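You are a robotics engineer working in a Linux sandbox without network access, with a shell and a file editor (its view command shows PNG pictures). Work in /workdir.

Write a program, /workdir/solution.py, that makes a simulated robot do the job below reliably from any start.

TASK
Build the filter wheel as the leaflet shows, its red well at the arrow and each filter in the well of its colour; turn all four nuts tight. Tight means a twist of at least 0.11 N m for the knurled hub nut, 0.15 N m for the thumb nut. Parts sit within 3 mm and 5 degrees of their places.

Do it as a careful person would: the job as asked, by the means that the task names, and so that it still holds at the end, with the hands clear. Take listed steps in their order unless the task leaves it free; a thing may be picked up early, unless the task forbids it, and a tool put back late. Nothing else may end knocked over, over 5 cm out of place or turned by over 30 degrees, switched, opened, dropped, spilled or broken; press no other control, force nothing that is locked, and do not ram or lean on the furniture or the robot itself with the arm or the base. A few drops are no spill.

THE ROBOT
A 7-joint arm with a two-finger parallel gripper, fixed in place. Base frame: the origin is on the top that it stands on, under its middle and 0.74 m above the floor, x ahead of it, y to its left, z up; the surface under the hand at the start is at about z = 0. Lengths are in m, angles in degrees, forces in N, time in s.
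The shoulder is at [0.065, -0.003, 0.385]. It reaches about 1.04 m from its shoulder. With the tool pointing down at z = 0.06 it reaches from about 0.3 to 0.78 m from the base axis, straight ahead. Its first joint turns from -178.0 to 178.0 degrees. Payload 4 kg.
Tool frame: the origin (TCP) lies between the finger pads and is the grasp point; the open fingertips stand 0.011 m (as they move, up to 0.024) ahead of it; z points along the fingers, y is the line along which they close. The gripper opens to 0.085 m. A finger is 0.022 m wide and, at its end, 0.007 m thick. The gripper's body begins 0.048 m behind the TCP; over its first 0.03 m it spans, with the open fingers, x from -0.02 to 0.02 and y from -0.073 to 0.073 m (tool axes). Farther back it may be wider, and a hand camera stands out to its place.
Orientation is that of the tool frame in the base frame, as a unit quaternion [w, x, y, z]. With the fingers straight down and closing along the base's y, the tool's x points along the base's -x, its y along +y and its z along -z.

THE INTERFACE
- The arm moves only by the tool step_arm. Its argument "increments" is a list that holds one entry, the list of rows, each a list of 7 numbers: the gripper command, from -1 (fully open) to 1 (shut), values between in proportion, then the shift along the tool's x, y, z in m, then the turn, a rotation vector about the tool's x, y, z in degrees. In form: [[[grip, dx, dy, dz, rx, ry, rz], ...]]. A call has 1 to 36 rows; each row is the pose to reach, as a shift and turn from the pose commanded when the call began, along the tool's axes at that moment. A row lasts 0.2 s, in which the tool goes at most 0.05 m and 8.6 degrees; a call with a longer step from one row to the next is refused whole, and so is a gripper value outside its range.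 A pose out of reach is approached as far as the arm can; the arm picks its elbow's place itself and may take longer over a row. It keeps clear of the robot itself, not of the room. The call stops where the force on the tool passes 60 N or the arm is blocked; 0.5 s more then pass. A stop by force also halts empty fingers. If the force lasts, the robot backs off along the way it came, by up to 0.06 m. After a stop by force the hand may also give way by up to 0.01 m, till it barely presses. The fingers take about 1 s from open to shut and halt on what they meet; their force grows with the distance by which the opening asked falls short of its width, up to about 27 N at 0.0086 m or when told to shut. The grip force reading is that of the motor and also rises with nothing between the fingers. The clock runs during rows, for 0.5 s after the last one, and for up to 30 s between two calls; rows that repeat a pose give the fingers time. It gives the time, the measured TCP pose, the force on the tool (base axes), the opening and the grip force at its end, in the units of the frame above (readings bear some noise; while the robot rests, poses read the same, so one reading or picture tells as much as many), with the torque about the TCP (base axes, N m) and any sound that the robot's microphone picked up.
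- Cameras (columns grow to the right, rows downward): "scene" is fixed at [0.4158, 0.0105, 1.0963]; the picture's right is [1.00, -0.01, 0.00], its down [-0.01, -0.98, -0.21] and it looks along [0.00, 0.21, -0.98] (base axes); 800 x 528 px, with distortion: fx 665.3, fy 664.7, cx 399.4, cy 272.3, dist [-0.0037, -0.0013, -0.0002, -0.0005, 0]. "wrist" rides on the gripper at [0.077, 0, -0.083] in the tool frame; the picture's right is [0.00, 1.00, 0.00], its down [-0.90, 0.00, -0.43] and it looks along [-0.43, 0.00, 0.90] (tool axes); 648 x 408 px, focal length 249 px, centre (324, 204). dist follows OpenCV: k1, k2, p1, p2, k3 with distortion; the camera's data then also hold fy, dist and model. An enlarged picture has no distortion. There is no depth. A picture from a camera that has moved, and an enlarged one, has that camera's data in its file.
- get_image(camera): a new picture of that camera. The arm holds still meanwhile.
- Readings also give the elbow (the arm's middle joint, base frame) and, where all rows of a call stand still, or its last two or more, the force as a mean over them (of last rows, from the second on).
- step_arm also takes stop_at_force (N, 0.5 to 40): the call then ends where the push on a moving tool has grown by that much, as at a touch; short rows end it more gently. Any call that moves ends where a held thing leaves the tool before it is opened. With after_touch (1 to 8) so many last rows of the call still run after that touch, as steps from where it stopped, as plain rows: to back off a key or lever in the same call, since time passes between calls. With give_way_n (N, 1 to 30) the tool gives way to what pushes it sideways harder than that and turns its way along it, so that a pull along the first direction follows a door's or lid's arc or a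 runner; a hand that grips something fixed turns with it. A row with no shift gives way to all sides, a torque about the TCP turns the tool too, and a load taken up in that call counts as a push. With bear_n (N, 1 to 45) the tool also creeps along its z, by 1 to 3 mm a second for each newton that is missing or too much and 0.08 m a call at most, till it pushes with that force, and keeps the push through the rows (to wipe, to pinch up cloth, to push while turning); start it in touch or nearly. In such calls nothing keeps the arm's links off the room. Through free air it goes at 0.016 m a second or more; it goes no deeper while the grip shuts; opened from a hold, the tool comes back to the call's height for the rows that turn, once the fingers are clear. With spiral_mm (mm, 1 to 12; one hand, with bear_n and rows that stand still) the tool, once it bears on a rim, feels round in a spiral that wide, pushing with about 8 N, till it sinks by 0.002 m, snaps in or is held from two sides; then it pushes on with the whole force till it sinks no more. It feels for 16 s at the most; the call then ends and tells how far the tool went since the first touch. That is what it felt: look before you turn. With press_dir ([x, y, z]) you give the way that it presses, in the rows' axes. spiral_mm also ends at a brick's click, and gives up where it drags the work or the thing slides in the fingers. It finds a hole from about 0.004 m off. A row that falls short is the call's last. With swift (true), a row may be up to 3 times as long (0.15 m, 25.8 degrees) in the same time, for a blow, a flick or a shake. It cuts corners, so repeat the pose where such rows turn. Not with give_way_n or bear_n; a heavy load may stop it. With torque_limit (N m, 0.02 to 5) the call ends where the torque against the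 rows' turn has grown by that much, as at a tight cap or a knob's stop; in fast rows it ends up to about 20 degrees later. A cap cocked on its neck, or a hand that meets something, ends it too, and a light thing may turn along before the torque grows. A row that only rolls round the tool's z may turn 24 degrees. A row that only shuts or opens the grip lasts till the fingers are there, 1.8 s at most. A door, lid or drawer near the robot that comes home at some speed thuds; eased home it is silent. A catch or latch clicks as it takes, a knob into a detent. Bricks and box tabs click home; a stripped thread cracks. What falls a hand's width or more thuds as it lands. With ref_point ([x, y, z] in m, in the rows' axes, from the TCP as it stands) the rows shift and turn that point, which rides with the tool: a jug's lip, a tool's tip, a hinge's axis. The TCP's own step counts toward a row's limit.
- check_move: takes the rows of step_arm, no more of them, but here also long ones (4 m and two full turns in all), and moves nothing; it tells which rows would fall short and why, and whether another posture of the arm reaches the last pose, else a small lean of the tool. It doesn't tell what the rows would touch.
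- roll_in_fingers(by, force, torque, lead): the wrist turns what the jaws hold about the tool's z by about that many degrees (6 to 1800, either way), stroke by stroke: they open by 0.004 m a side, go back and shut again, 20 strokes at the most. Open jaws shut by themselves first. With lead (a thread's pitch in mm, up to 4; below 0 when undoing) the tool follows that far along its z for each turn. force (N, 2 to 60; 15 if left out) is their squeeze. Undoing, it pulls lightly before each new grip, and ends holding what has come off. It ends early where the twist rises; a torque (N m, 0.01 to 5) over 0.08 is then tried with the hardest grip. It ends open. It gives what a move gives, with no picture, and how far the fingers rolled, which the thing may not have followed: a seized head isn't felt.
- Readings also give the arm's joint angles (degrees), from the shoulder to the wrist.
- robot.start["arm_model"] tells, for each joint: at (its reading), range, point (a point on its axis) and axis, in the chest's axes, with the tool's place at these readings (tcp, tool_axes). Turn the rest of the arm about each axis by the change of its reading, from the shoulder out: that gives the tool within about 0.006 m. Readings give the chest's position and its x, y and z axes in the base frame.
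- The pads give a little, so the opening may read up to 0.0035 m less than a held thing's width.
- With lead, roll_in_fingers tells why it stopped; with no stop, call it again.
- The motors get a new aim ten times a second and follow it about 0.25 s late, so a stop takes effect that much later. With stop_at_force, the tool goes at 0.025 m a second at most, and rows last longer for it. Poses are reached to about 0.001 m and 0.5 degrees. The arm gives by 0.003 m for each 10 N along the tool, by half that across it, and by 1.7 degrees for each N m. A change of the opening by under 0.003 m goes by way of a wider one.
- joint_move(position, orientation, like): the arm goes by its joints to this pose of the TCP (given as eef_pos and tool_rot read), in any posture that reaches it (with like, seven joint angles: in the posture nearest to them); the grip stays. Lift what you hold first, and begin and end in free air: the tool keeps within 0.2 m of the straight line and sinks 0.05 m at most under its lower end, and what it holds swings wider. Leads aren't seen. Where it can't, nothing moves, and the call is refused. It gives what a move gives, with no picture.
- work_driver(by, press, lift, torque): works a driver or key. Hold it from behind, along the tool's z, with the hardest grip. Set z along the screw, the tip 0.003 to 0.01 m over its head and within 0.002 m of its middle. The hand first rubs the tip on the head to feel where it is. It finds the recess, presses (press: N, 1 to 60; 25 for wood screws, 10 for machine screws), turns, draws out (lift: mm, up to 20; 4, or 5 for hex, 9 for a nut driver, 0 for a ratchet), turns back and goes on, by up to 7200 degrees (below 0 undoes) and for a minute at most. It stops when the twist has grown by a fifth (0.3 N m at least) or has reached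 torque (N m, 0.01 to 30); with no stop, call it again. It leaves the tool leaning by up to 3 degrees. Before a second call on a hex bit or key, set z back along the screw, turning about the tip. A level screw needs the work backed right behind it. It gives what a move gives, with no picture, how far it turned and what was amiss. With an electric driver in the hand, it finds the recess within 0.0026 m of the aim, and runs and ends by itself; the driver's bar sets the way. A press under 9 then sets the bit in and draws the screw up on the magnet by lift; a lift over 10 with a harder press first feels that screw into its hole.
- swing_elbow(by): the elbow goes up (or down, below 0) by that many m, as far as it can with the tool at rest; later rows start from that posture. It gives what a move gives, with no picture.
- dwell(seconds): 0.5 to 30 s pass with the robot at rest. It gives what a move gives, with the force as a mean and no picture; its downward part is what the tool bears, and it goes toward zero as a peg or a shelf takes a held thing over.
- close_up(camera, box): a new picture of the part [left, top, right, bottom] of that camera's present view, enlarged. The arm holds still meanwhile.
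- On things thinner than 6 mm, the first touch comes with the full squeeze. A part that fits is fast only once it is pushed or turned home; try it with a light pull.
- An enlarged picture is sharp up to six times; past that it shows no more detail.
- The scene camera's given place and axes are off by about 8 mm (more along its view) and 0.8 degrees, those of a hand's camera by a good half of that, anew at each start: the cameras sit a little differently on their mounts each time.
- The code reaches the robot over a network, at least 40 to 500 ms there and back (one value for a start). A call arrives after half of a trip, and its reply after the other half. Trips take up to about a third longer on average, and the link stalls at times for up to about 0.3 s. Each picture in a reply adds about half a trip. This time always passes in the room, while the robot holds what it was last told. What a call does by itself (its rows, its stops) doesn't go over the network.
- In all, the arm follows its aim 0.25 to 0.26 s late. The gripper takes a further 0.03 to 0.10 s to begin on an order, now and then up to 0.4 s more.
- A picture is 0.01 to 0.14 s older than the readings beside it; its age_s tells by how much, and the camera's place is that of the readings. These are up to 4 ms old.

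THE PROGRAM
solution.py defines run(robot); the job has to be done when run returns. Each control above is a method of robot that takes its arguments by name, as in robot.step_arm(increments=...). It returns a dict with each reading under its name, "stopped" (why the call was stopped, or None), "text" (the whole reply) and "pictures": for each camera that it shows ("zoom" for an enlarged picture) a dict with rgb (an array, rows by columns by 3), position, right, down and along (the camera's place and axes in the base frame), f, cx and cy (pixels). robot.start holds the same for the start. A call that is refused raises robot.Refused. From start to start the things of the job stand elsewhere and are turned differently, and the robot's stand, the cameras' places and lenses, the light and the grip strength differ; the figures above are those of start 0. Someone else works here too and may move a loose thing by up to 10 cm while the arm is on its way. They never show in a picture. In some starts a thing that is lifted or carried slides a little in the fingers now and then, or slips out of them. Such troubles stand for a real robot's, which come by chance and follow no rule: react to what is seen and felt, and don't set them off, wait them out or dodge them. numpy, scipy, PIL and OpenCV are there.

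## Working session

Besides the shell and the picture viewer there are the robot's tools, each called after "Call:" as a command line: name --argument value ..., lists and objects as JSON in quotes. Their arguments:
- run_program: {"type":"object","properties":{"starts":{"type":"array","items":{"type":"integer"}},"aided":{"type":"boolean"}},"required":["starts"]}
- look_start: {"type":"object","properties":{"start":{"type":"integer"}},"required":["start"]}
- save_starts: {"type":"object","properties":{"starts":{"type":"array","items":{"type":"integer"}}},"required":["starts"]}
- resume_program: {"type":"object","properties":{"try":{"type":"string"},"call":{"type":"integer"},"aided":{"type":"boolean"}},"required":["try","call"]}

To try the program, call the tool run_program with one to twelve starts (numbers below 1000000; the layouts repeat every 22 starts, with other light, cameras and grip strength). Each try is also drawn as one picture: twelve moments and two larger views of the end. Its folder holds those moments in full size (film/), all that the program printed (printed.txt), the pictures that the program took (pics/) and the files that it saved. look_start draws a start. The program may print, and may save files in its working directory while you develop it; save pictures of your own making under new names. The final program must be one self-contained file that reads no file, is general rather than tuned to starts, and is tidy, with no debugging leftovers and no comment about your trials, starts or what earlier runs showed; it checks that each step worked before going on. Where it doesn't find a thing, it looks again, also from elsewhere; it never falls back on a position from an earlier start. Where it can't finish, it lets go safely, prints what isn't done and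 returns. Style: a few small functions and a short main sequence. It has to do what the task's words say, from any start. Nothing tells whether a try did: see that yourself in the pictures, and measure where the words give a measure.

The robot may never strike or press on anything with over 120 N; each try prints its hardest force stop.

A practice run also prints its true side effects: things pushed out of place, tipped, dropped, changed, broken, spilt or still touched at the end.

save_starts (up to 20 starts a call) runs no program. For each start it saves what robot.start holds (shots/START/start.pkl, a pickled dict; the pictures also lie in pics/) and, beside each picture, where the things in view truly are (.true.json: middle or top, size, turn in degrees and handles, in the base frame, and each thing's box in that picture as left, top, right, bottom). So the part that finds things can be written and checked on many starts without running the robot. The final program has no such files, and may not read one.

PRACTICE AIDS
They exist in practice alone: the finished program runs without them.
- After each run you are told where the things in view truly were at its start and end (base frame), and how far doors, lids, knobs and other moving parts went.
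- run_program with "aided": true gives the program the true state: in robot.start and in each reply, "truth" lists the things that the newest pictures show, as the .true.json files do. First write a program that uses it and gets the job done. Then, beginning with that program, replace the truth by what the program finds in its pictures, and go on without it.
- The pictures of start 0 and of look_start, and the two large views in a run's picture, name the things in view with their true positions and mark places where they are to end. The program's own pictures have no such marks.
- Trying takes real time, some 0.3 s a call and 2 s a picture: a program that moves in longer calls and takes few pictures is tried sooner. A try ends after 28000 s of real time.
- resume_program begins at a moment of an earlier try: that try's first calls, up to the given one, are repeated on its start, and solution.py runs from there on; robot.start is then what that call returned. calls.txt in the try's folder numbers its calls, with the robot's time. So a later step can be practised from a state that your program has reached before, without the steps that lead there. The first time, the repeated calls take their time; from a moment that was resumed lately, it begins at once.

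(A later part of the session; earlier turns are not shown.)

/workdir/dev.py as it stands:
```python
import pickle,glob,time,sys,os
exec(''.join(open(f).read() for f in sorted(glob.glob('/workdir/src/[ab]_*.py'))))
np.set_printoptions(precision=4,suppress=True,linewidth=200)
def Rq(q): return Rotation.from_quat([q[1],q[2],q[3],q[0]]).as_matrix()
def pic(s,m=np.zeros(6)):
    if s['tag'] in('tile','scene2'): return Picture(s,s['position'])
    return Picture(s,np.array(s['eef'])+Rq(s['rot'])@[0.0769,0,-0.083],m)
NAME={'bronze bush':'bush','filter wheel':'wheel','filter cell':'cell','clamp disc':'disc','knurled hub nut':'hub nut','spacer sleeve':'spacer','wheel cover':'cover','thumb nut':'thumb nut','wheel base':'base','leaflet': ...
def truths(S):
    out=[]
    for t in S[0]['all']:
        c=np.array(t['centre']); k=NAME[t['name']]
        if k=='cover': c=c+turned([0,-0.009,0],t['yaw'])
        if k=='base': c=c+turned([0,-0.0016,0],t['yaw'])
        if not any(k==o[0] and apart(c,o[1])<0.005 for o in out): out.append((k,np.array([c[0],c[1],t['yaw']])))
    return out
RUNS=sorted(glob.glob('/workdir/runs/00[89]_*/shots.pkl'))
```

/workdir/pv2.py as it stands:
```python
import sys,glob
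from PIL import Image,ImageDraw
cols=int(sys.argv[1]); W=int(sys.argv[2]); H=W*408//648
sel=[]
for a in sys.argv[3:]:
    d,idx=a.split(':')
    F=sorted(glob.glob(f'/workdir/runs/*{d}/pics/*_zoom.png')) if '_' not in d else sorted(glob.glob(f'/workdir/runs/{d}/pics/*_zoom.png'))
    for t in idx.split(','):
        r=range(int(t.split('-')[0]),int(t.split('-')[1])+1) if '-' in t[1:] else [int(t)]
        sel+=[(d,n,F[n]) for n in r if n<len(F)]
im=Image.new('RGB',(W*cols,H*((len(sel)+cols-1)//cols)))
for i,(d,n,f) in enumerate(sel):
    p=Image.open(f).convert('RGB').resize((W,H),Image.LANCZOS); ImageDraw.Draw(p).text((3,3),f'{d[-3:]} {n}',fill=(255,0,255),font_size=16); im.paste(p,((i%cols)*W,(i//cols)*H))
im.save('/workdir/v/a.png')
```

View /workdir/v/a.png

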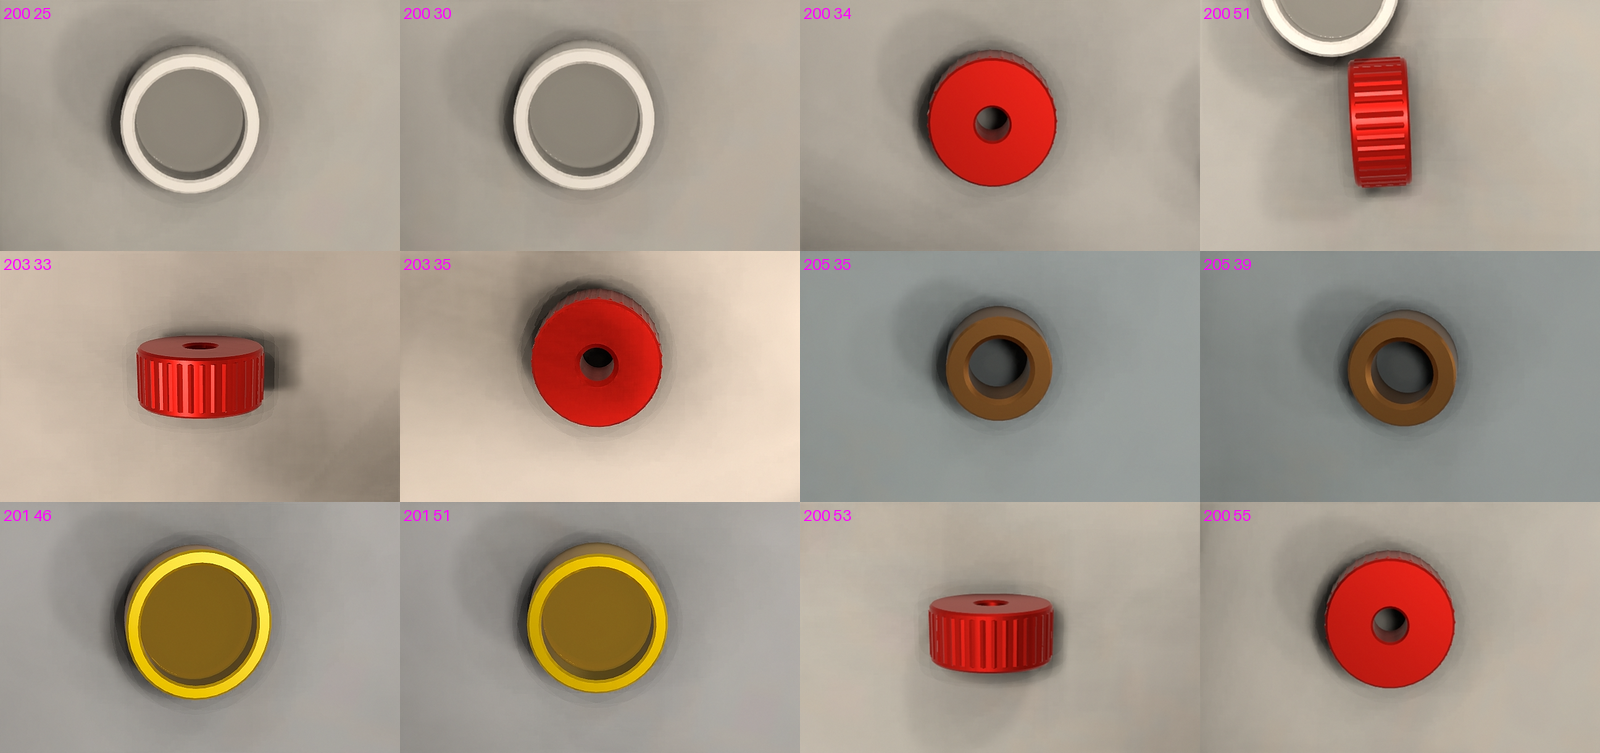

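```bash
cd /workdir && for s in 202 206 207 208; do echo "######## $s"; grep -E "=====|DROP|located|picked|RECOVERED|>>>|NOT THERE|CANNOT" runs/017_start$s/log.txt | sed -e 's/np.float64//g; s/Thing(kind=//; s/pose=array//; s/  */ /g' | cut -c1-170 | awk 'NR<200' | grep -v "hub nut" ; done | cut -c1-170 | head -170
```

```text
######## 202
[33/18] picked [ 0.34 26.271 0.027 50. 0. ] err [ 0.163 0.528 -0.56 ] width 0.0242 to 0 0
[132/58] ===== white cell
[136/60] located cell white [-1.028 0.776 0. ] [607.302 247.762 0. ] 0.8193 lean 0 floor 0.0 TRUE filter cell [0.607, 0.248, 0.008] tilt 0 yaw -31.0
[142/61] picked [ 0.601 24.356 0.032 0. 0. ] err [-0.002 -0.162 -0.822] width 0.0276 to 0 0
[146/62] DROP white cell [ 0.601 20.804 0.06 -60.324 47.793]
[152/64] located cell white [ -0.511 0.907 -64.006] [640.517 197.994 0. ] 0.8433 lean 0 floor 0.0 TRUE filter cell [0.64, 0.198, 0.008] tilt 0 yaw -115.0
[157/65] picked [ 0.613 18.833 0.032 0. 0. ] err [ 0.083 -0.094 0.578] width 0.0279 to 0 0
[159/66] RECOVERED white cell 319.2
[164/66] ===== bush
[170/68] located bush orange [-0.072 2.251 0. ] [439.346 108.287 0. ] 0.8279 lean 0 floor 0.0 TRUE bronze bush [0.438, 0.109, 0.006] tilt 0 yaw 155.0
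[176/69] picked [ 0.394 15.932 0.027 0. 0. ] err [-0.946 -0.687 0.618] width 0.0209 to 0 0
[180/70] DROP bush [ 0.42 16.554 0.058 60.261 53.9 ]
[185/71] NOT THERE 'bush', ([ 0.468, 0.142, 60.944]), colour='orange', score=1.2, lean=0, floor=0)
[189/73] located bush orange [ -0. 0.651 180. ] [552.655 149.133 -64.5 ] 0.4731 lean 90 floor 0.0 TRUE bronze bush [0.553, 0.15, 0.01] tilt 90 yaw -153.0
[194/73] picked [ 0.517 15.505 0.028 -80.005 -36. ] err [ 0.795 -0.627 0.483] width 0.0264 to 54 0
[194/73] >>> bush: the fingers missed it 373.1 [0.559 0.138 0.028] 0.0264
[202/77] located bush yellow [-1. -0.759 -1.5 ] [553.655 149.892 -63. ] 0.4504 lean 90 floor 0.0 TRUE bronze bush [0.553, 0.15, 0.01] tilt 90 yaw -153.0
[207/77] picked [ 0.518 15.563 0.028 -78.563 -36. ] err [ 0.309 -1.327 -0.317] width 0.0262 to 54 0
[207/77] >>> bush: the fingers missed it 387.9 [0.559 0.138 0.027] 0.0262
[215/81] located bush yellow [ 0.7 -0.113 0. ] [552.955 150.005 -63. ] 0.4619 lean 90 floor 0.0 TRUE bronze bush [0.553, 0.15, 0.01] tilt 90 yaw -153.0
[219/81] picked [ 0.518 15.596 0.028 -78.596 -36. ] err [-0.191 0.661 1.783] width 0.0222 to 54 0
[229/83] located bush orange [-0.07 0.083 46.499] [491.219 127.671 0. ] 0.8014 lean 0 floor 0.0 TRUE bronze bush [0.491, 0.128, 0.006] tilt 0 yaw -44.0
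[235/84] picked [ 0.45 16.493 0.027 0. 0. ] err [-1.019 0.729 1.418] width 0.0215 to 0 0
[237/85] RECOVERED bush 432.1
[242/85] ===== thumb nut
[248/87] located thumb nut yellow [-2.158 1.269 0. ] [776.578 239.175 0. ] 0.8793 lean 0 floor 0.0 TRUE filter cell [0.713, 0.205, 0.008] tilt 0 yaw 175.0
[254/88] picked [ 0.753 18.458 0.03 0. 10. ] err [-1.276 0.06 -1.376] width 0.0226 to 10 0
[258/89] >>> thumb nut: a move ended short (stopped in row 1: the held thing left the tool; the commanded pose is now the measured one) 458.9 [0.774 0.241 0.088] 0.0001
[266/92] NOT THERE 'thumb nut', ([ 0.777, 0.242, -0.114]), colour='yellow', score=1.2, lean=0, floor=0)
[270/94] located thumb nut yellow [-0.156 0.282 0. ] [781.267 145.476 0. ] 0.8936 lean 0 floor 0.0 TRUE filter cell [0.767, 0.077, 0.008] tilt 0 yaw 123.0
[275/95] picked [ 0.733 11.403 0.03 0. 10. ] err [-0.091 -0.817 0.824] width 0.021 to 10 0
[286/98] located thumb nut yellow [ 0.135 0.068 -20.83 ] [595.249 201.957 0. ] 0.8357 lean 0 floor 0.0 TRUE filter cell [0.65, 0.22, 0.008] tilt 0 yaw -114.0
[292/99] picked [ 0.572 20.672 0.028 0. 0. ] err [-0.349 -0.357 -0.434] width 0.0229 to 0 0
[296/100] DROP thumb nut [ 0.601 12.62 0.06 -90.495 53.745]
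[301/101] NOT THERE 'thumb nut', ([ 0.651, 0.109, -98.608]), colour='yellow', score=1.2, lean=0, floor=0)
[305/103] located thumb nut yellow [-0.292 -0. 0. ] [790.403 283.758 0. ] 0.9163 lean 180 floor 0.0 TRUE thumb nut [0.882, 0.282, 0.007] tilt 0 yaw 168.0
[310/103] picked [ 0.779 20.658 0.027 -119.427 -36. ] err [-1.232 0.832 -0.277] width 0.0228 to 54 90
[321/105] located thumb nut yellow [ 2.4 -0.129 -1.227] [621.028 85.672 70. ] 0.8141 lean 90 floor 0.0 TRUE filter cell [0.567, 0.121, 0.008] tilt 0 yaw 94.0
[326/105] picked [ 0.573 9.717 0.028 60.283 -36. ] err [ 0.835 0.537 -1.277] width 0.021 to 54 0
[336/107] located thumb nut yellow [-0.527 -0.763 38.538] [535.483 72.494 0. ] 0.8533 lean 0 floor 0.0 TRUE filter cell [0.567, 0.121, 0.008] tilt 0 yaw 94.0
[342/108] picked [0.481 8.669 0.028 0. 0. ] err [ 0.617 -0.294 -0.234] width 0.0228 to 0 0
[344/109] RECOVERED thumb nut 596.3
[349/109] ===== thumb nut
[355/111] located thumb nut yellow [ 0.29 -0.149 0.114] [505.743 67.718 0. ] 0.8113 lean 0 floor 0.0 TRUE bronze bush [0.491, 0.13, 0.006] tilt 0 yaw -45.0
[360/112] picked [0.451 8.638 0.028 0. 0. ] err [0.357 0.282 0.166] width 0.0227 to 0 0
[364/113] DROP thumb nut [ 0.39 8.529 0.061 -89.913 54.086]
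[369/114] NOT THERE 'thumb nut', ([ 0.449, 0.035, -89.874]), colour='yellow', score=1.2, lean=0, floor=0)
[373/116] located thumb nut yellow [-0.093 -0.383 0. ] [881.896 282.141 0. ] 0.8204 lean 0 floor 0.0 TRUE thumb nut [0.882, 0.282, 0.007] tilt 0 yaw 168.0
[378/117] picked [ 0.862 18.946 0.03 0. 30. ] err [-0.456 0.641 -0.891] width 0.021 to 30 0
[389/120] located thumb nut yellow [ 0.196 -0.034 -6.695] [732.952 150.518 0. ] 0.8275 lean 0 floor 0.0 TRUE thumb nut [0.733, 0.15, 0.007] tilt 0 yaw 171.0
[394/121] picked [ 0.69 12.608 0.028 0. 0. ] err [0.848 0.182 0.066] width 0.0208 to 0 0
[396/122] RECOVERED thumb nut 670.5
######## 206
[22/14] ===== green cell
[26/16] located cell green [-1.216 1.426 0. ] [747.646 247.355 0. ] 0.8399 lean 0 floor 0.0 TRUE filter cell [0.748, 0.247, 0.008] tilt 0 yaw 172.0
[31/17] picked [ 0.729 19.67 0.028 40.115 10. ] err [ 0.195 0.404 -0.036] width 0.0282 to 10 0
[42/20] located cell green [ -0.311 0.506 -37.539] [616.176 225.744 0. ] 0.8384 lean 0 floor 0.0 TRUE filter cell [0.616, 0.226, 0.008] tilt 0 yaw 134.0
[47/21] picked [ 0.6 22.091 0.032 0. 0. ] err [ 0.024 -0.244 0.912] width 0.0277 to 0 0
[51/22] DROP green cell [ 0.509 6.125 0.059 89.606 53.892]
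[57/24] located cell green [ -1.732 18. 158.083] [565.086 62.686 -84.5 ] 1.0285 lean 90 floor 0.0 TRUE filter cell [0.565, 0.063, 0.014] tilt 90 yaw -175.0
[61/24] picked [ 0.509 5.825 0.029 -90.325 -36. ] err [-0.15 0.266 -0.281] width 0.028 to 54 0
[71/26] located cell green [-0.376 0.498 40.256] [533.494 84.36 0. ] 0.7921 lean 0 floor 0.0 TRUE filter cell [0.533, 0.085, 0.008] tilt 0 yaw -24.0
[76/27] picked [ 0.481 10.102 0.032 0. 0. ] err [ 0.206 -0.16 -0.288] width 0.0277 to 0 0
[78/28] RECOVERED green cell 150.9
[83/28] ===== white cell
[89/30] located cell white [-0.178 -1.097 0. ] [600.053 99.956 0. ] 0.8329 lean 0 floor 0.0 TRUE filter cell [0.6, 0.1, 0.008] tilt 0 yaw 31.0
[94/31] picked [ 0.549 10.486 0.032 0. 0. ] err [-0.053 0.044 0.012] width 0.0281 to 0 0
[98/32] DROP white cell [ 0.39 10.08 0.06 89.621 53.943]
[104/34] located cell white [ 7.541 -5.57 89.147] [432.171 99.293 0. ] 0.7942 lean 0 floor 0.0 TRUE filter cell [0.432, 0.099, 0.008] tilt 0 yaw 128.0
[109/35] picked [ 0.385 14.938 0.032 50. 0. ] err [ 0.229 -0.093 0.312] width 0.0281 to 0 0
[111/36] RECOVERED white cell 204.7
[116/36] ===== thumb nut
[122/38] located thumb nut yellow [-0.506 -0.315 0. ] [703.609 174.564 0. ] 0.7955 lean 0 floor 0.0 TRUE thumb nut [0.703, 0.175, 0.007] tilt 0 yaw -73.0
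[127/39] picked [ 0.667 15.175 0.028 0. 0. ] err [0.091 0.136 0.1 ] width 0.0227 to 0 0
[131/40] DROP thumb nut [ 0.6 22.115 0.06 60.376 54.055]
[136/41] NOT THERE 'thumb nut', ([ 0.619, 0.248, 67.318]), colour='yellow', score=1.2, lean=0, floor=0)
[140/43] located thumb nut yellow [0.187 0.647 0. ] [763.774 64.602 0. ] 0.8216 lean 0 floor 0.0 TRUE filter cell [0.777, 0.138, 0.008] tilt 0 yaw -75.0
[145/44] picked [0.707 5.245 0.028 0. 0. ] err [ 0.126 -0.602 0. ] width 0.0224 to 0 0
[147/45] RECOVERED thumb nut 264.7
[152/45] ===== bush
[158/47] located bush orange [0.125 1.096 0. ] [652.562 49.763 0. ] 0.8657 lean 0 floor 0.0 TRUE bronze bush [0.653, 0.05, 0.006] tilt 0 yaw -140.0
[163/48] picked [0.595 4.8 0.027 0. 0. ] err [ 0.238 0.237 -0.148] width 0.021 to 0 0
[167/49] DROP bush [ 0.57 6.142 0.06 89.687 47.802]
[172/50] NOT THERE 'bush', ([ 0.625, 0.081, 91.128]), colour='orange', score=1.2, lean=0, floor=0)
[176/52] located bush orange [ 0.3 -0.558 -1.5 ] [618.554 125.048 64.5 ] 0.945 lean 90 floor 0.0 TRUE bronze bush [0.619, 0.125, 0.01] tilt 90 yaw -26.0
[180/52] picked [ 0.572 12.619 0.03 51.881 0. ] err [ 0.246 -0.348 0.252] width 0.0221 to 0 90
[190/54] located bush orange [-0.3 0.282 -1.373] [622.571 100.014 71.5 ] 0.9873 lean 90 floor 0.0 TRUE bronze bush [0.622, 0.1, 0.01] tilt 90 yaw -19.0
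[195/54] picked [ 0.577 11.144 0.028 60.356 -36. ] err [-0.44 -0.579 0.417] width 0.022 to 54 0
[205/56] located bush orange [ 1.158 0.381 40.055] [590.865 94.491 0. ] 0.789 lean 0 floor 0.0 TRUE bronze bush [0.59, 0.094, 0.006] tilt 0 yaw -123.0
[210/57] picked [ 0.539 10.093 0.027 0. 0. ] err [-0.965 -0.291 0.252] width 0.0216 to 0 0
[212/58] RECOVERED bush 369.9
[217/58] ===== thumb nut
[223/60] located thumb nut yellow [ 0.274 -0.313 0. ] [746.997 73.328 0. ] 0.7912 lean 0 floor 0.0 TRUE filter cell [0.777, 0.138, 0.008] tilt 0 yaw -75.0
[228/61] picked [0.691 6.093 0.028 0. 0. ] err [0.303 0.172 0.6 ] width 0.0221 to 0 0
[232/62] DROP thumb nut [ 0.63 6.115 0.06 -59.997 47.763]
[238/64] located thumb nut yellow [-13.139 18.028 -59.956] [711.919 32.014 0. ] 0.8729 lean 0 floor 0.0 TRUE filter cell [0.777, 0.138, 0.008] tilt 0 yaw -75.0
[243/65] picked [0.653 2.811 0.028 0. 0. ] err [-0.019 -0.014 0.2 ] width 0.0211 to 0 0
[245/66] RECOVERED thumb nut 418.0
######## 207
[22/14] ===== bush
[26/16] located bush orange [ 2.456 -0.431 0. ] [214.256 118.602 0. ] 0.6853 lean 0 floor 0.0 TRUE bronze bush [0.215, 0.119, 0.006] tilt 0 yaw -134.0
[31/17] picked [ 0.198 37.555 0.029 0. -16. ] err [-0.245 0.301 -0.838] width 0.0216 to -16 0
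[42/20] located bush orange [ -0.582 0. -32.14 ] [390.778 29.836 0. ] 0.824 lean 0 floor 0.0 TRUE bronze bush [0.391, 0.03, 0.006] tilt 0 yaw -167.0
[47/21] picked [0.332 5.154 0.027 0. 0. ] err [-0.078 0.064 -0.246] width 0.0214 to 0 0
[51/22] DROP bush [ 0.389 9.131 0.085 -60.186 20.409]
[56/23] NOT THERE 'bush', ([ 0.45 , 0.054, -56.099]), colour='orange', score=1.2, lean=0, floor=0)
[60/25] located bush orange [-0.508 0.954 0. ] [517.496 -34.546 0. ] 0.8239 lean 0 floor 0.0 TRUE bronze bush [0.517, -0.034, 0.006] tilt 180 yaw -151.0
[65/26] picked [ 0.459 -4.318 0.027 0. 0. ] err [-0.196 -0.254 0.154] width 0.0212 to 0 0
[67/27] RECOVERED bush 116.1
[72/27] ===== thumb nut
[78/29] located thumb nut yellow [1.256 4.819 0. ] [719.723 211.07 0. ] 0.7834 lean 0 floor 0.0 
[83/30] picked [ 0.693 17.741 0.028 0. 0. ] err [ 0.277 0.63 -0.197] width 0.0226 to 0 0
[87/31] DROP thumb nut [ 0.689 13.119 0.085 -60.117 20.192]
[92/32] NOT THERE 'thumb nut', ([ 0.738, 0.15 , -64.943]), colour='yellow', score=1.2, lean=0, floor=0)
[96/34] located thumb nut yellow [1.463 2.833 0. ] [606.249 209.337 0. ] 0.8208 lean 0 floor 0.0 TRUE thumb nut [0.607, 0.209, 0.007] tilt 0 yaw 83.0
[101/35] picked [ 0.585 20.968 0.028 0. 0. ] err [ 0.951 0.163 -0.197] width 0.0212 to 0 0
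[103/36] RECOVERED thumb nut 167.8
[108/36] ===== yellow cell
[114/38] located cell yellow [2.27 2.616 0. ] [565.442 71.554 0. ] 0.8069 lean 0 floor 0.0 TRUE filter cell [0.566, 0.072, 0.008] tilt 0 yaw 15.0
[119/39] picked [0.51 8.058 0.032 0. 0. ] err [-0.042 0.246 -0.285] width 0.0276 to 0 0
[123/40] DROP yellow cell [ 0.45 9.025 0.085 29.922 -35.814]
[129/42] located cell yellow [ 6.86 -4.888 31.151] [483.271 63.917 0. ] 0.843 lean 0 floor 0.0 TRUE filter cell [0.484, 0.064, 0.008] tilt 0 yaw 13.0
[134/43] picked [0.428 8.587 0.032 0. 0. ] err [-0.571 -0.017 1.615] width 0.0279 to 0 0
[136/44] RECOVERED yellow cell 214.6
[141/44] ===== spacer
[147/46] located spacer white [-1.069 -1.557 0. ] [311.1 415.081 0. ] 0.6558 lean 0 floor 0.0 TRUE spacer sleeve [0.312, 0.414, 0.019] tilt 0 yaw -177.0
[152/47] picked [ 0.485 58.829 0.046 50. 0. ] err [0.5 0.919 0.253] width 0.0152 to 0 0
[156/48] DROP spacer [ 0.481 53.144 0.085 -60.005 20.305]
[162/50] located spacer white [ -12. 15.8 -245.572] [375.641 366.911 130. ] 0.7038 lean 90 floor 0.0 TRUE spacer sleeve [0.376, 0.367, 0.007] tilt 90 yaw 41.0
[166/50] picked [ 0.484 49.296 0.027 80.704 0. ] err [-0.141 -0.711 0.153] width 0.015 to 0 90
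[176/52] located spacer white [ 0.46 -3.468 1.299] [488.963 378.54 -20. ] 0.7625 lean 90 floor 0.0 TRUE spacer sleeve [0.49, 0.375, 0.007] tilt 90 yaw -109.0
[181/52] picked [ 0.579 40.168 0.028 -60.168 -36. ] err [ 0.718 0.217 -0.043] width 0.0151 to 54 0
[191/54] located spacer white [-0.214 0.037 77.022] [576.153 158.025 0. ] 0.7104 lean 0 floor 0.0 TRUE spacer sleeve [0.576, 0.158, 0.019] tilt 180 yaw -35.0
[197/55] picked [ 0.54 17.022 0.046 0. 0. ] err [0.647 0.375 0.053] width 0.0155 to 0 0
[199/56] RECOVERED spacer 323.8
[204/56] ===== thumb nut
[210/58] located thumb nut yellow [-0.051 -0.966 0. ] [592.005 206.028 0. ] 0.8126 lean 0 floor 0.0 TRUE thumb nut [0.592, 0.206, 0.007] tilt 0 yaw 88.0
[215/59] picked [ 0.571 21.17 0.028 0. 0. ] err [-0.205 -0.228 -0.297] width 0.0212 to 0 0
[219/60] DROP thumb nut [ 0.57 21.032 0.06 -89.675 54. ]
[224/61] NOT THERE 'thumb nut', ([ 0.6 , 0.183, -90.072]), colour='yellow', score=1.2, lean=0, floor=0)
[228/63] located thumb nut yellow [ 0.612 -0.859 0. ] [407.029 419.571 0. ] 0.7842 lean 0 floor 0.0 TRUE wheel base [0.415, 0.232, 0.035] tilt 0 yaw 1.0
[233/64] picked [ 0.544 50.406 0.028 -140. 0. ] err [0.371 0.429 0.003] width 0.0208 to 0 0
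[235/65] RECOVERED thumb nut 377.6
######## 208
[22/14] ===== bush
[26/16] located bush orange [-1.995 -4.185 0. ] [488.156 148.082 0. ] 0.82 lean 0 floor 0.0 TRUE bronze bush [0.489, 0.147, 0.006] tilt 0 yaw -174.0
[29/17] >>> bush: it is no longer where it was seen 83.4 [0.487 0.147 0.048] 0.0315
[36/20] NOT THERE 'bush', ([0.488, 0.148, 0. ]), colour='orange', score=0.8200387954711914, lean=0, floor=0.0)
[40/22] located bush orange [0.032 0.194 0. ] [490.111 234.889 0. ] 0.7526 lean 0 floor 0.0 TRUE bronze bush [0.49, 0.235, 0.006] tilt 0 yaw -179.0
[45/23] picked [ 0.49 28.639 0.027 -60. 0. ] err [0.089 0.411 1.161] width 0.0206 to 0 0
[49/24] DROP bush [ 0.39 22.672 0.06 -59.954 54.07 ]
[55/26] located bush orange [-9.486 5.905 -5.958] [447.691 130.489 0. ] 0.8943 lean 0 floor 0.0 TRUE bronze bush [0.448, 0.131, 0.006] tilt 0 yaw 176.0
[61/27] picked [ 0.409 18.602 0.027 30. 0. ] err [-0.491 -0.189 0.961] width 0.0218 to 0 0
[63/28] RECOVERED bush 144.6
[68/28] ===== white cell
[74/30] located cell white [-2.216 0.746 0. ] [621.64 -70.065 0. ] 0.8002 lean 0 floor 0.0 TRUE filter cell [0.621, -0.07, 0.008] tilt 0 yaw 61.0
[80/31] picked [ 0.566 -7.111 0.032 0. 0. ] err [-1.34 -1.135 0.221] width 0.0281 to 0 0
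[84/32] DROP white cell [ 0.57 -5.308 0.085 -89.795 -36.06 ]
[90/34] located cell white [ -3.795 3.3 -124.994] [632.758 -38.148 37. ] 0.5047 lean 90 floor 0.0 TRUE filter cell [0.633, -0.039, 0.014] tilt 90 yaw -53.0
[95/34] picked [ 0.574 -3.811 0.033 40.811 0. ] err [ 0.542 0.048 -0.579] width 0.0275 to 0 90
[105/36] located cell white [ 2.3 -0.186 -180.946] [626.715 -51.718 115.5 ] 0.7549 lean 90 floor 0.0 TRUE filter cell [0.627, -0.052, 0.014] tilt 90 yaw -155.0
[111/36] picked [ 0.563 -4.244 0.029 119.744 -36. ] err [-0.435 0.196 -0.171] width 0.0278 to 54 0
[114/36] >>> white cell: a move ended short (stopped in row 7: the held thing left the tool; the commanded pose is now the measured one) 248.7 [ 0.609 -0.019 0.077] 0.0
[123/40] located cell white [ -4.038 -10.3 -26.274] [610.908 -20.941 108.5 ] 0.6018 lean 90 floor 0.0 TRUE filter cell [0.611, -0.021, 0.014] tilt 90 yaw -161.0
[127/40] picked [ 0.547 -1.09 0.029 109.59 -36. ] err [-0.484 0.611 0.229] width 0.0277 to 54 0
[137/42] located cell white [ -0.422 0.286 -35.119] [628.115 -51.554 0. ] 0.7884 lean 0 floor 0.0 TRUE filter cell [0.628, -0.052, 0.008] tilt 0 yaw 66.0
[143/43] picked [ 0.57 -5.185 0.032 0. 0. ] err [ 0.885 -0.346 0.321] width 0.0281 to 0 0
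[145/44] RECOVERED white cell 311.9
[162/47] picked [ 0.317 55.012 0.027 0. 0. ] err [1.049 0.332 0.283] width 0.0255 to 0 0
```

```bash
cd /workdir && for s in 209 211; do echo "######## $s"; grep -E "=====|DROP|located|picked|RECOVERED|>>>|NOT THERE|CANNOT|STOP" runs/017_start$s/log.txt | sed -e 's/np.float64//g; s/Thing(kind=//; s/pose=array//; s/  */ /g' | cut -c1-190 ; done | head -110
```

```text
######## 209
[21/14] ===== white cell
[25/16] located cell white [-0.106 -0.948 0. ] [ 562.793 -241.936 0. ] 0.8456 lean 0 floor 0.0 TRUE filter cell [0.563, -0.242, 0.008] tilt 0 yaw 9.0
[30/17] picked [ 0.558 -25.696 0.032 0. 0. ] err [ 0.007 0.136 -0.66 ] width 0.0276 to 0 0
[34/18] DROP white cell [ 0.54 -25.925 0.06 59.9 54.019]
[39/19] NOT THERE 'cell', ([ 0.567, -0.222, 59.741]), colour='white', score=1.2, lean=0, floor=0)
[43/21] located cell white [-0.115 0.405 0. ] [ 593.799 -201.6 0. ] 0.8038 lean 0 floor 0.0 TRUE filter cell [0.594, -0.201, 0.008] tilt 0 yaw 67.0
[49/22] picked [ 0.571 -20.69 0.032 0. 0. ] err [0.501 0.5 0.04 ] width 0.028 to 0 0
[51/23] RECOVERED white cell 103.2
[56/23] ===== hub nut
[62/25] located hub nut red [3.302 5.689 0. ] [473.343 283.008 0. ] 0.79 lean 0 floor 0.0 TRUE knurled hub nut [0.474, 0.283, 0.006] tilt 0 yaw -126.0
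[67/26] picked [ 0.501 34.399 0.027 -80. 0. ] err [-0.843 -0.308 -0.198] width 0.0257 to 0 0
[71/27] DROP hub nut [ 0.45 37.964 0.085 -59.72 -36.087]
[76/28] NOT THERE 'hub nut', ([ 0.401, 0.283, 24.04 ]), colour='red', score=1.2, lean=0, floor=0)
[80/30] located hub nut red [0.444 0.466 0. ] [318.213 327.352 0. ] 0.8418 lean 0 floor 0.0 TRUE knurled hub nut [0.319, 0.327, 0.006] tilt 0 yaw -61.0
[85/31] picked [ 0.417 51.734 0.027 0. 0. ] err [-0.513 0.448 0.102] width 0.0239 to 0 0
[87/32] RECOVERED hub nut 159.3
[92/32] ===== bush
[98/34] located bush orange [0.343 2.3 0. ] [306.396 37.137 0. ] 0.8592 lean 0 floor 0.0 TRUE bronze bush [0.307, 0.037, 0.006] tilt 0 yaw -136.0
[98/34] >>> bush: the arm finds no way to get there 176.1 [0.302 0.072 0.114] 0.0853
[104/38] located bush orange [-0.7 -0.5 0. ] [307.096 37.636 0. ] 0.8201 lean 0 floor 0.0 TRUE bronze bush [0.307, 0.037, 0.006] tilt 0 yaw -136.0
[104/38] >>> bush: the arm finds no way to get there 182.9 [0.302 0.07 0.114] 0.0853
[110/42] located bush orange [0.12 0.283 0. ] [306.976 37.353 0. ] 0.8376 lean 0 floor 0.0 TRUE bronze bush [0.307, 0.037, 0.006] tilt 0 yaw -136.0
[110/42] >>> bush: the arm finds no way to get there 190.8 [0.303 0.07 0.114] 0.0853
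[116/46] located bush orange [ 0.143 -0.036 0. ] [306.833 37.389 0. ] 0.8588 lean 0 floor 0.0 TRUE bronze bush [0.307, 0.037, 0.006] tilt 0 yaw -136.0
[116/46] >>> bush: the arm finds no way to get there 196.7 [0.302 0.069 0.114] 0.0853
[122/50] located bush orange [ 0.068 -0.048 0. ] [306.765 37.437 0. ] 0.8641 lean 0 floor 0.0 TRUE bronze bush [0.307, 0.037, 0.006] tilt 0 yaw -136.0
[122/50] >>> bush: the arm finds no way to get there 202.8 [0.302 0.07 0.114] 0.0853
[128/54] located bush orange [0.148 0.062 0. ] [306.617 37.375 0. ] 0.8722 lean 0 floor 0.0 TRUE bronze bush [0.307, 0.037, 0.006] tilt 0 yaw -136.0
[128/54] >>> bush: the arm finds no way to get there 209.1 [0.302 0.07 0.114] 0.0853
[134/58] located bush orange [-0.154 -0.134 0. ] [306.77 37.509 0. ] 0.8477 lean 0 floor 0.0 TRUE bronze bush [0.307, 0.037, 0.006] tilt 0 yaw -136.0
[134/58] >>> bush: the arm finds no way to get there 215.5 [0.302 0.069 0.114] 0.0853
[140/62] located bush orange [-0.236 -0.044 0. ] [307.007 37.553 0. ] 0.8448 lean 0 floor 0.0 TRUE bronze bush [0.307, 0.037, 0.006] tilt 0 yaw -136.0
[140/62] >>> bush: the arm finds no way to get there 221.8 [0.302 0.069 0.114] 0.0853
[142/64] ===== spacer
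[146/66] located spacer white [1.035 4.307 0. ] [280.609 246.39 0. ] 0.5822 lean 0 floor 0.0 TRUE spacer sleeve [0.281, 0.246, 0.019] tilt 0 yaw -153.0
[151/67] picked [ 0.331 48.16 0.046 0. 0. ] err [-0.409 0.11 0.278] width 0.0149 to 0 0
[155/68] STOP stopped in row 7: the arm was blocked (forearm on something outside); the commanded pose is now the measured one 0.0149
[155/68] >>> spacer: a move ended short (stopped in row 7: the arm was blocked (forearm on something outside); the commanded pose is now the measured one) 245.3 [0.453 0.307 0.091] 0.0149
[159/70] STOP stopped in row 2: the arm was blocked (forearm on something outside); the commanded pose is now the measured one 0.0149
[159/70] >>> spacer: a move ended short (stopped in row 2: the arm was blocked (forearm on something outside); the commanded pose is now the measured one) 247.6 [0.45 0.305 0.093] 0.0149
[163/72] STOP stopped in row 2: the arm was blocked (forearm on something outside); the commanded pose is now the measured one 0.0149
[163/72] >>> spacer: a move ended short (stopped in row 2: the arm was blocked (forearm on something outside); the commanded pose is now the measured one) 249.8 [0.449 0.303 0.095] 0.0149
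[167/74] STOP stopped in row 2: the arm was blocked (forearm on something outside); the commanded pose is now the measured one 0.0149
[167/74] >>> spacer: a move ended short (stopped in row 2: the arm was blocked (forearm on something outside); the commanded pose is now the measured one) 252.1 [0.447 0.301 0.097] 0.0149
[171/76] STOP stopped in row 2: the arm was blocked (forearm on something outside); the commanded pose is now the measured one 0.0149
[171/76] >>> spacer: a move ended short (stopped in row 2: the arm was blocked (forearm on something outside); the commanded pose is now the measured one) 254.3 [0.445 0.3 0.099] 0.0149
[175/78] STOP stopped in row 2: the arm was blocked (forearm on something outside); the commanded pose is now the measured one 0.0149
[175/78] >>> spacer: a move ended short (stopped in row 2: the arm was blocked (forearm on something outside); the commanded pose is now the measured one) 256.6 [0.443 0.298 0.101] 0.0149
[187/82] located spacer white [ 0.269 0.151 -7.398] [413.98 322.257 0. ] 0.5865 lean 0 floor 0.0 TRUE spacer sleeve [0.414, 0.322, 0.019] tilt 0 yaw -161.0
[192/83] picked [ 0.479 42.314 0.046 0. 0. ] err [-0.68 0.743 0.278] width 0.0148 to 0 0
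[196/84] DROP spacer [ 0.51 38.017 0.059 -0.112 54.039]
[202/86] located spacer white [ 13.3 26.3 120.951] [ 477.846 310.872 -125.5 ] 0.7448 lean 90 floor 0.0 TRUE spacer sleeve [0.48, 0.309, 0.007] tilt 90 yaw 144.0
[206/86] picked [ 0.499 35.826 0.025 18.674 54. ] err [-0.281 0.545 0.059] width 0.0148 to -36 0
[216/88] located spacer white [ 1.126 -0.352 307.817] [459.226 317.573 0. ] 0.6544 lean 0 floor 0.0 TRUE spacer sleeve [0.459, 0.318, 0.019] tilt 0 yaw -164.0
[221/89] picked [ 0.51 38.501 0.046 60. 0. ] err [-1.226 -0.473 -0.022] width 0.0155 to 0 0
[223/90] RECOVERED spacer 349.4
[228/90] ===== thumb nut
[234/92] located thumb nut yellow [-1.558 -2.464 0. ] [ 751.717 -362.74 0. ] 0.8765 lean 0 floor 0.0 TRUE filter cell [0.64, -0.321, 0.008] tilt 0 yaw 11.0
[240/93] picked [ 0.779 -27.673 0.03 0. 10. ] err [-1.361 0.162 0.586] width 0.0229 to 10 0
[251/96] located thumb nut yellow [ 0.22 -1.318 -2.232] [ 579.642 -298.079 0. ] 0.8939 lean 0 floor 0.0 TRUE filter cell [0.64, -0.321, 0.008] tilt 0 yaw 11.0
[256/97] picked [ 0.599 -29.84 0.028 0. 0. ] err [ 0.458 0.279 -0.171] width 0.0226 to 0 0
[260/98] DROP thumb nut [ 0.541 -30.036 0.061 30.557 53.898]
[265/99] NOT THERE 'thumb nut', ([ 0.551, -0.271, 30.538]), colour='yellow', score=1.2, lean=0, floor=0)
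[268/100] NOT THERE 'thumb nut', ([ 0.626, -0.323, -115.5 ]), colour='yellow', score=(0.9386783068430881), lean=90, floor=0.0)
[272/102] located thumb nut yellow [ 1.329 -3.258 0. ] [ 845.984 -253.388 0. ] 0.8292 lean 0 floor 0.0 TRUE thumb nut [0.846, -0.254, 0.007] tilt 0 yaw -78.0
[277/103] picked [ 0.821 -17.868 0.031 0. 20. ] err [0.829 0.333 0.426] width 0.0214 to 20 0
[288/106] located thumb nut yellow [ -0.227 0.135 -11.989] [ 554.265 -285.134 0. ] 0.8035 lean 0 floor 0.0 TRUE thumb nut [0.554, -0.285, 0.007] tilt 0 yaw -98.0
[294/107] picked [ 0.571 -29.98 0.028 0. 0. ] err [-0.165 -0.166 -0.771] width 0.0212 to 0 0
[296/108] RECOVERED thumb nut 459.4
######## 211
[22/14] ===== thumb nut
[26/16] located thumb nut yellow [0.723 2.586 0. ] [493.261 139.681 0. ] 0.8246 lean 0 floor 0.0 TRUE thumb nut [0.493, 0.14, 0.007] tilt 0 yaw -132.0
[31/17] picked [ 0.455 17.869 0.028 0. 0. ] err [-0.161 0.519 -0.396] width 0.0219 to 0 0
[35/18] DROP thumb nut [ 0.541 21.379 0.085 59.857 20.105]
[40/19] NOT THERE 'thumb nut', ([ 0.566, 0.207, 63.29 ]), colour='yellow', score=1.2, lean=0, floor=0)
[43/20] NOT THERE 'thumb nut', ([ 0.625, 0.234, -80. ]), colour='yellow', score=(0.9873452103810056), lean=90, floor=0.0)
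[47/22] located thumb nut yellow [-0.081 0.143 0. ] [558.766 101.515 0. ] 0.8786 lean 0 floor 0.0 TRUE filter cell [0.664, 0.08, 0.008] tilt 0 yaw -139.0
[52/23] picked [ 0.509 11.504 0.028 0. 0. ] err [-0.066 -0.315 0.204] width 0.0222 to 0 0
[54/24] RECOVERED thumb nut 119.4
[59/24] ===== white cell
[65/26] located cell white [1.056 2.729 0. ] [664.585 78.997 0. ] 0.842 lean 0 floor 0.0 TRUE filter cell [0.664, 0.08, 0.008] tilt 0 yaw -139.0
[70/27] picked [0.61 7.444 0.032 0. 0. ] err [ 0.515 -0.297 -0.185] width 0.0274 to 0 0
[74/28] DROP white cell [ 0.599 9.41 0.06 90.498 48.044]
[80/30] located cell white [-2.485 -2.305 92.57 ] [650.059 123.27 0. ] 0.8414 lean 0 floor 0.0 TRUE filter cell [0.65, 0.123, 0.008] tilt 0 yaw -60.0
[85/31] picked [ 0.603 11.8 0.032 0. 0. ] err [ 0.141 0.03 -0.385] width 0.028 to 0 0
[87/32] RECOVERED white cell 170.1
[92/32] ===== blue cell
[98/34] located cell blue [-0.517 -0.126 0. ] [695.337 195.092 0. ] 0.9241 lean 0 floor 0.0 TRUE filter cell [0.695, 0.195, 0.008] tilt 0 yaw -176.0
[104/35] picked [ 0.665 17.07 0.032 0. 0. ] err [ 0.363 0.608 -0.685] width 0.0275 to 0 0
[108/36] DROP blue cell [ 0.54 21.314 0.06 -0.09 54.253]
[113/37] NOT THERE 'cell', ([0.586, 0.205, 4.202]), colour='blue', score=1.2, lean=0, floor=0)
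[117/39] located cell blue [-0.137 1.214 0. ] [660.501 190.086 0. ] 0.8998 lean 0 floor 0.0 TRUE filter cell [0.66, 0.191, 0.008] tilt 180 yaw -71.0
[122/40] picked [ 0.63 17.565 0.032 20. 0. ] err [ 0.299 -0.286 0.115] width 0.0281 to 0 0
[124/41] RECOVERED blue cell 227.5
[129/41] ===== bush
[135/43] located bush orange [ 0.739 -0.351 0. ] [447.465 163.618 0. ] 0.7979 lean 0 floor 0.0 TRUE bronze bush [0.448, 0.164, 0.006] tilt 0 yaw 11.0
[140/44] picked [ 0.421 22.893 0.027 0. 0. ] err [-0.565 -0.118 -0.345] width 0.0216 to 0 0
[144/45] DROP bush [ 0.389 21.493 0.086 89.965 -36.017]
[149/46] NOT THERE 'bush', ([ 0.428, 0.128, 88.725]), colour='orange', score=1.2, lean=0, floor=0)
[153/48] located bush orange [0.199 0.718 0. ] [443.348 53.726 0. ] 0.761 lean 0 floor 0.0 TRUE bronze bush [0.443, 0.054, 0.006] tilt 180 yaw -60.0
[159/49] picked [0.387 7.978 0.027 0. 0. ] err [-0.948 -0.726 0.655] width 0.0212 to 0 0
[161/50] RECOVERED bush 287.6
[166/50] ===== thumb nut
[172/52] located thumb nut yellow [-0.675 1.408 0. ] [492.659 433.86 0. ] 0.79 lean 0 floor 0.0 TRUE filter cell [0.395, 0.453, 0.008] tilt 0 yaw -19.0
[177/53] picked [ 0.613 45.079 0.028 0. 0. ] err [ 0.841 -0.06 -0.196] width 0.0229 to 0 0
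[181/54] DROP thumb nut [ 0.389 21.512 0.059 -30.01 54.314]
[183/54] >>> thumb nut: a move ended short (None) 325.1 [0.423 0.143 0.105] 0.0315
[189/57] NOT THERE 'thumb nut', ([ 0.445, 0.139, -53.526]), colour='yellow', score=1.2, lean=0, floor=0)
[193/59] located thumb nut yellow [0.105 1.03 0. ] [498.8 99.633 0. ] 0.8197 lean 0 floor 0.0 TRUE bronze bush [0.445, 0.063, 0.006] tilt 180 yaw -61.0
```

```bash
cd /workdir && python3 pv2.py 3 540 017_start209:0,33,99,100 017_start211:19,20 017_start204:94,24 017_start206:41 017_start200:19 017_start204:82 017_start205:29; sed -n '/^\[26[0-9]/p' runs/017_start204/log.txt | cut -c1-200;  sed -n '/^\[4[0-3]/p' runs/017_start211/log.txt | cut -c1-200; cat rp.py
```

```text
[263/93] set down [ 0.559 11.548  0.024 62.047 54.   ] True [0.615 0.133 0.004] lift 0.0045
[268/94] NOT THERE Thing(kind='thumb nut', pose=array([ 0.615,  0.133, 73.415]), colour='yellow', score=1.2, lean=90, floor=0)
[40/19]   rest thumb nut [0.625 0.237 0.   ] [(0, 57, 0.49), (55, 59, 0.46), (90, 134, 0.99), (180, 65, 0.48)]
[40/19] NOT THERE Thing(kind='thumb nut', pose=array([ 0.566,  0.207, 63.29 ]), colour='yellow', score=1.2, lean=0, floor=0)
[43/20] NOT THERE Thing(kind='thumb nut', pose=array([  0.625,   0.234, -80.   ]), colour='yellow', score=np.float64(0.9873452103810056), lean=90, floor=0.0)
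exec(open('/workdir/dev.py').read())
import json,re
from PIL import Image
def load(run):
    d=glob.glob(f'/workdir/runs/{run}')[0]
    l=[x for x in open(d+'/log.txt') if 'calibration' in x][-1].split('calibration')[1]
    v=[float(x) for x in re.findall(r'-?\d+\.?\d*(?:e-?\d+)?',l)]
    mount=np.array(v[:6])*1e-3; base=np.array(v[6:9]); level=v[9]
    F=sorted(glob.glob(d+'/pics/*_zoom.png'))
    def P(i):
        raw=json.load(open(F[i][:-3]+'json')); raw['rgb']=np.array(Image.open(F[i]).convert('RGB'))
        if raw['position'][2]>0.8: return Picture(raw,np.array(raw['position']))
        p=Picture(raw,np.array(raw['position'])-UP*level,mount)
        c,s=np.cos(np.radians(25.5)),np.sin(np.radians(25.5))
        p.tool=p.given[1]@np.array([[0,-c,-s],[1,0,0],[0,-s,c]]).T
        p.tcp=p.given[0]-p.tool@np.array([0.0769,0,-0.083])
        return p
    P.n=len(F); P.base=base; P.F=F; P.d=d
    return P
def draw(p,edges,k=2,matched=None):
    im=cv2.resize(np.uint8(p.rgb),None,fx=k,fy=k,interpolation=cv2.INTER_CUBIC)
    for i,q in enumerate(p.project(edges[0])):
        cv2.circle(im,tuple(np.int32(np.clip((q+0.5)*k*4-2,-1e5,1e5)).tolist()),4,(0,255,0) if matched is None or matched[i] else (255,0,255),-1,cv2.LINE_AA,2)
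    return im
def show(ims,cols,name='a'):
    ims=list(ims)
    while len(ims)%cols: ims.append(0*ims[0])
    Image.fromarray(np.vstack([np.hstack(ims[i:i+cols]) for i in range(0,len(ims),cols)])).save(f'/workdir/v/{name}.png')
```

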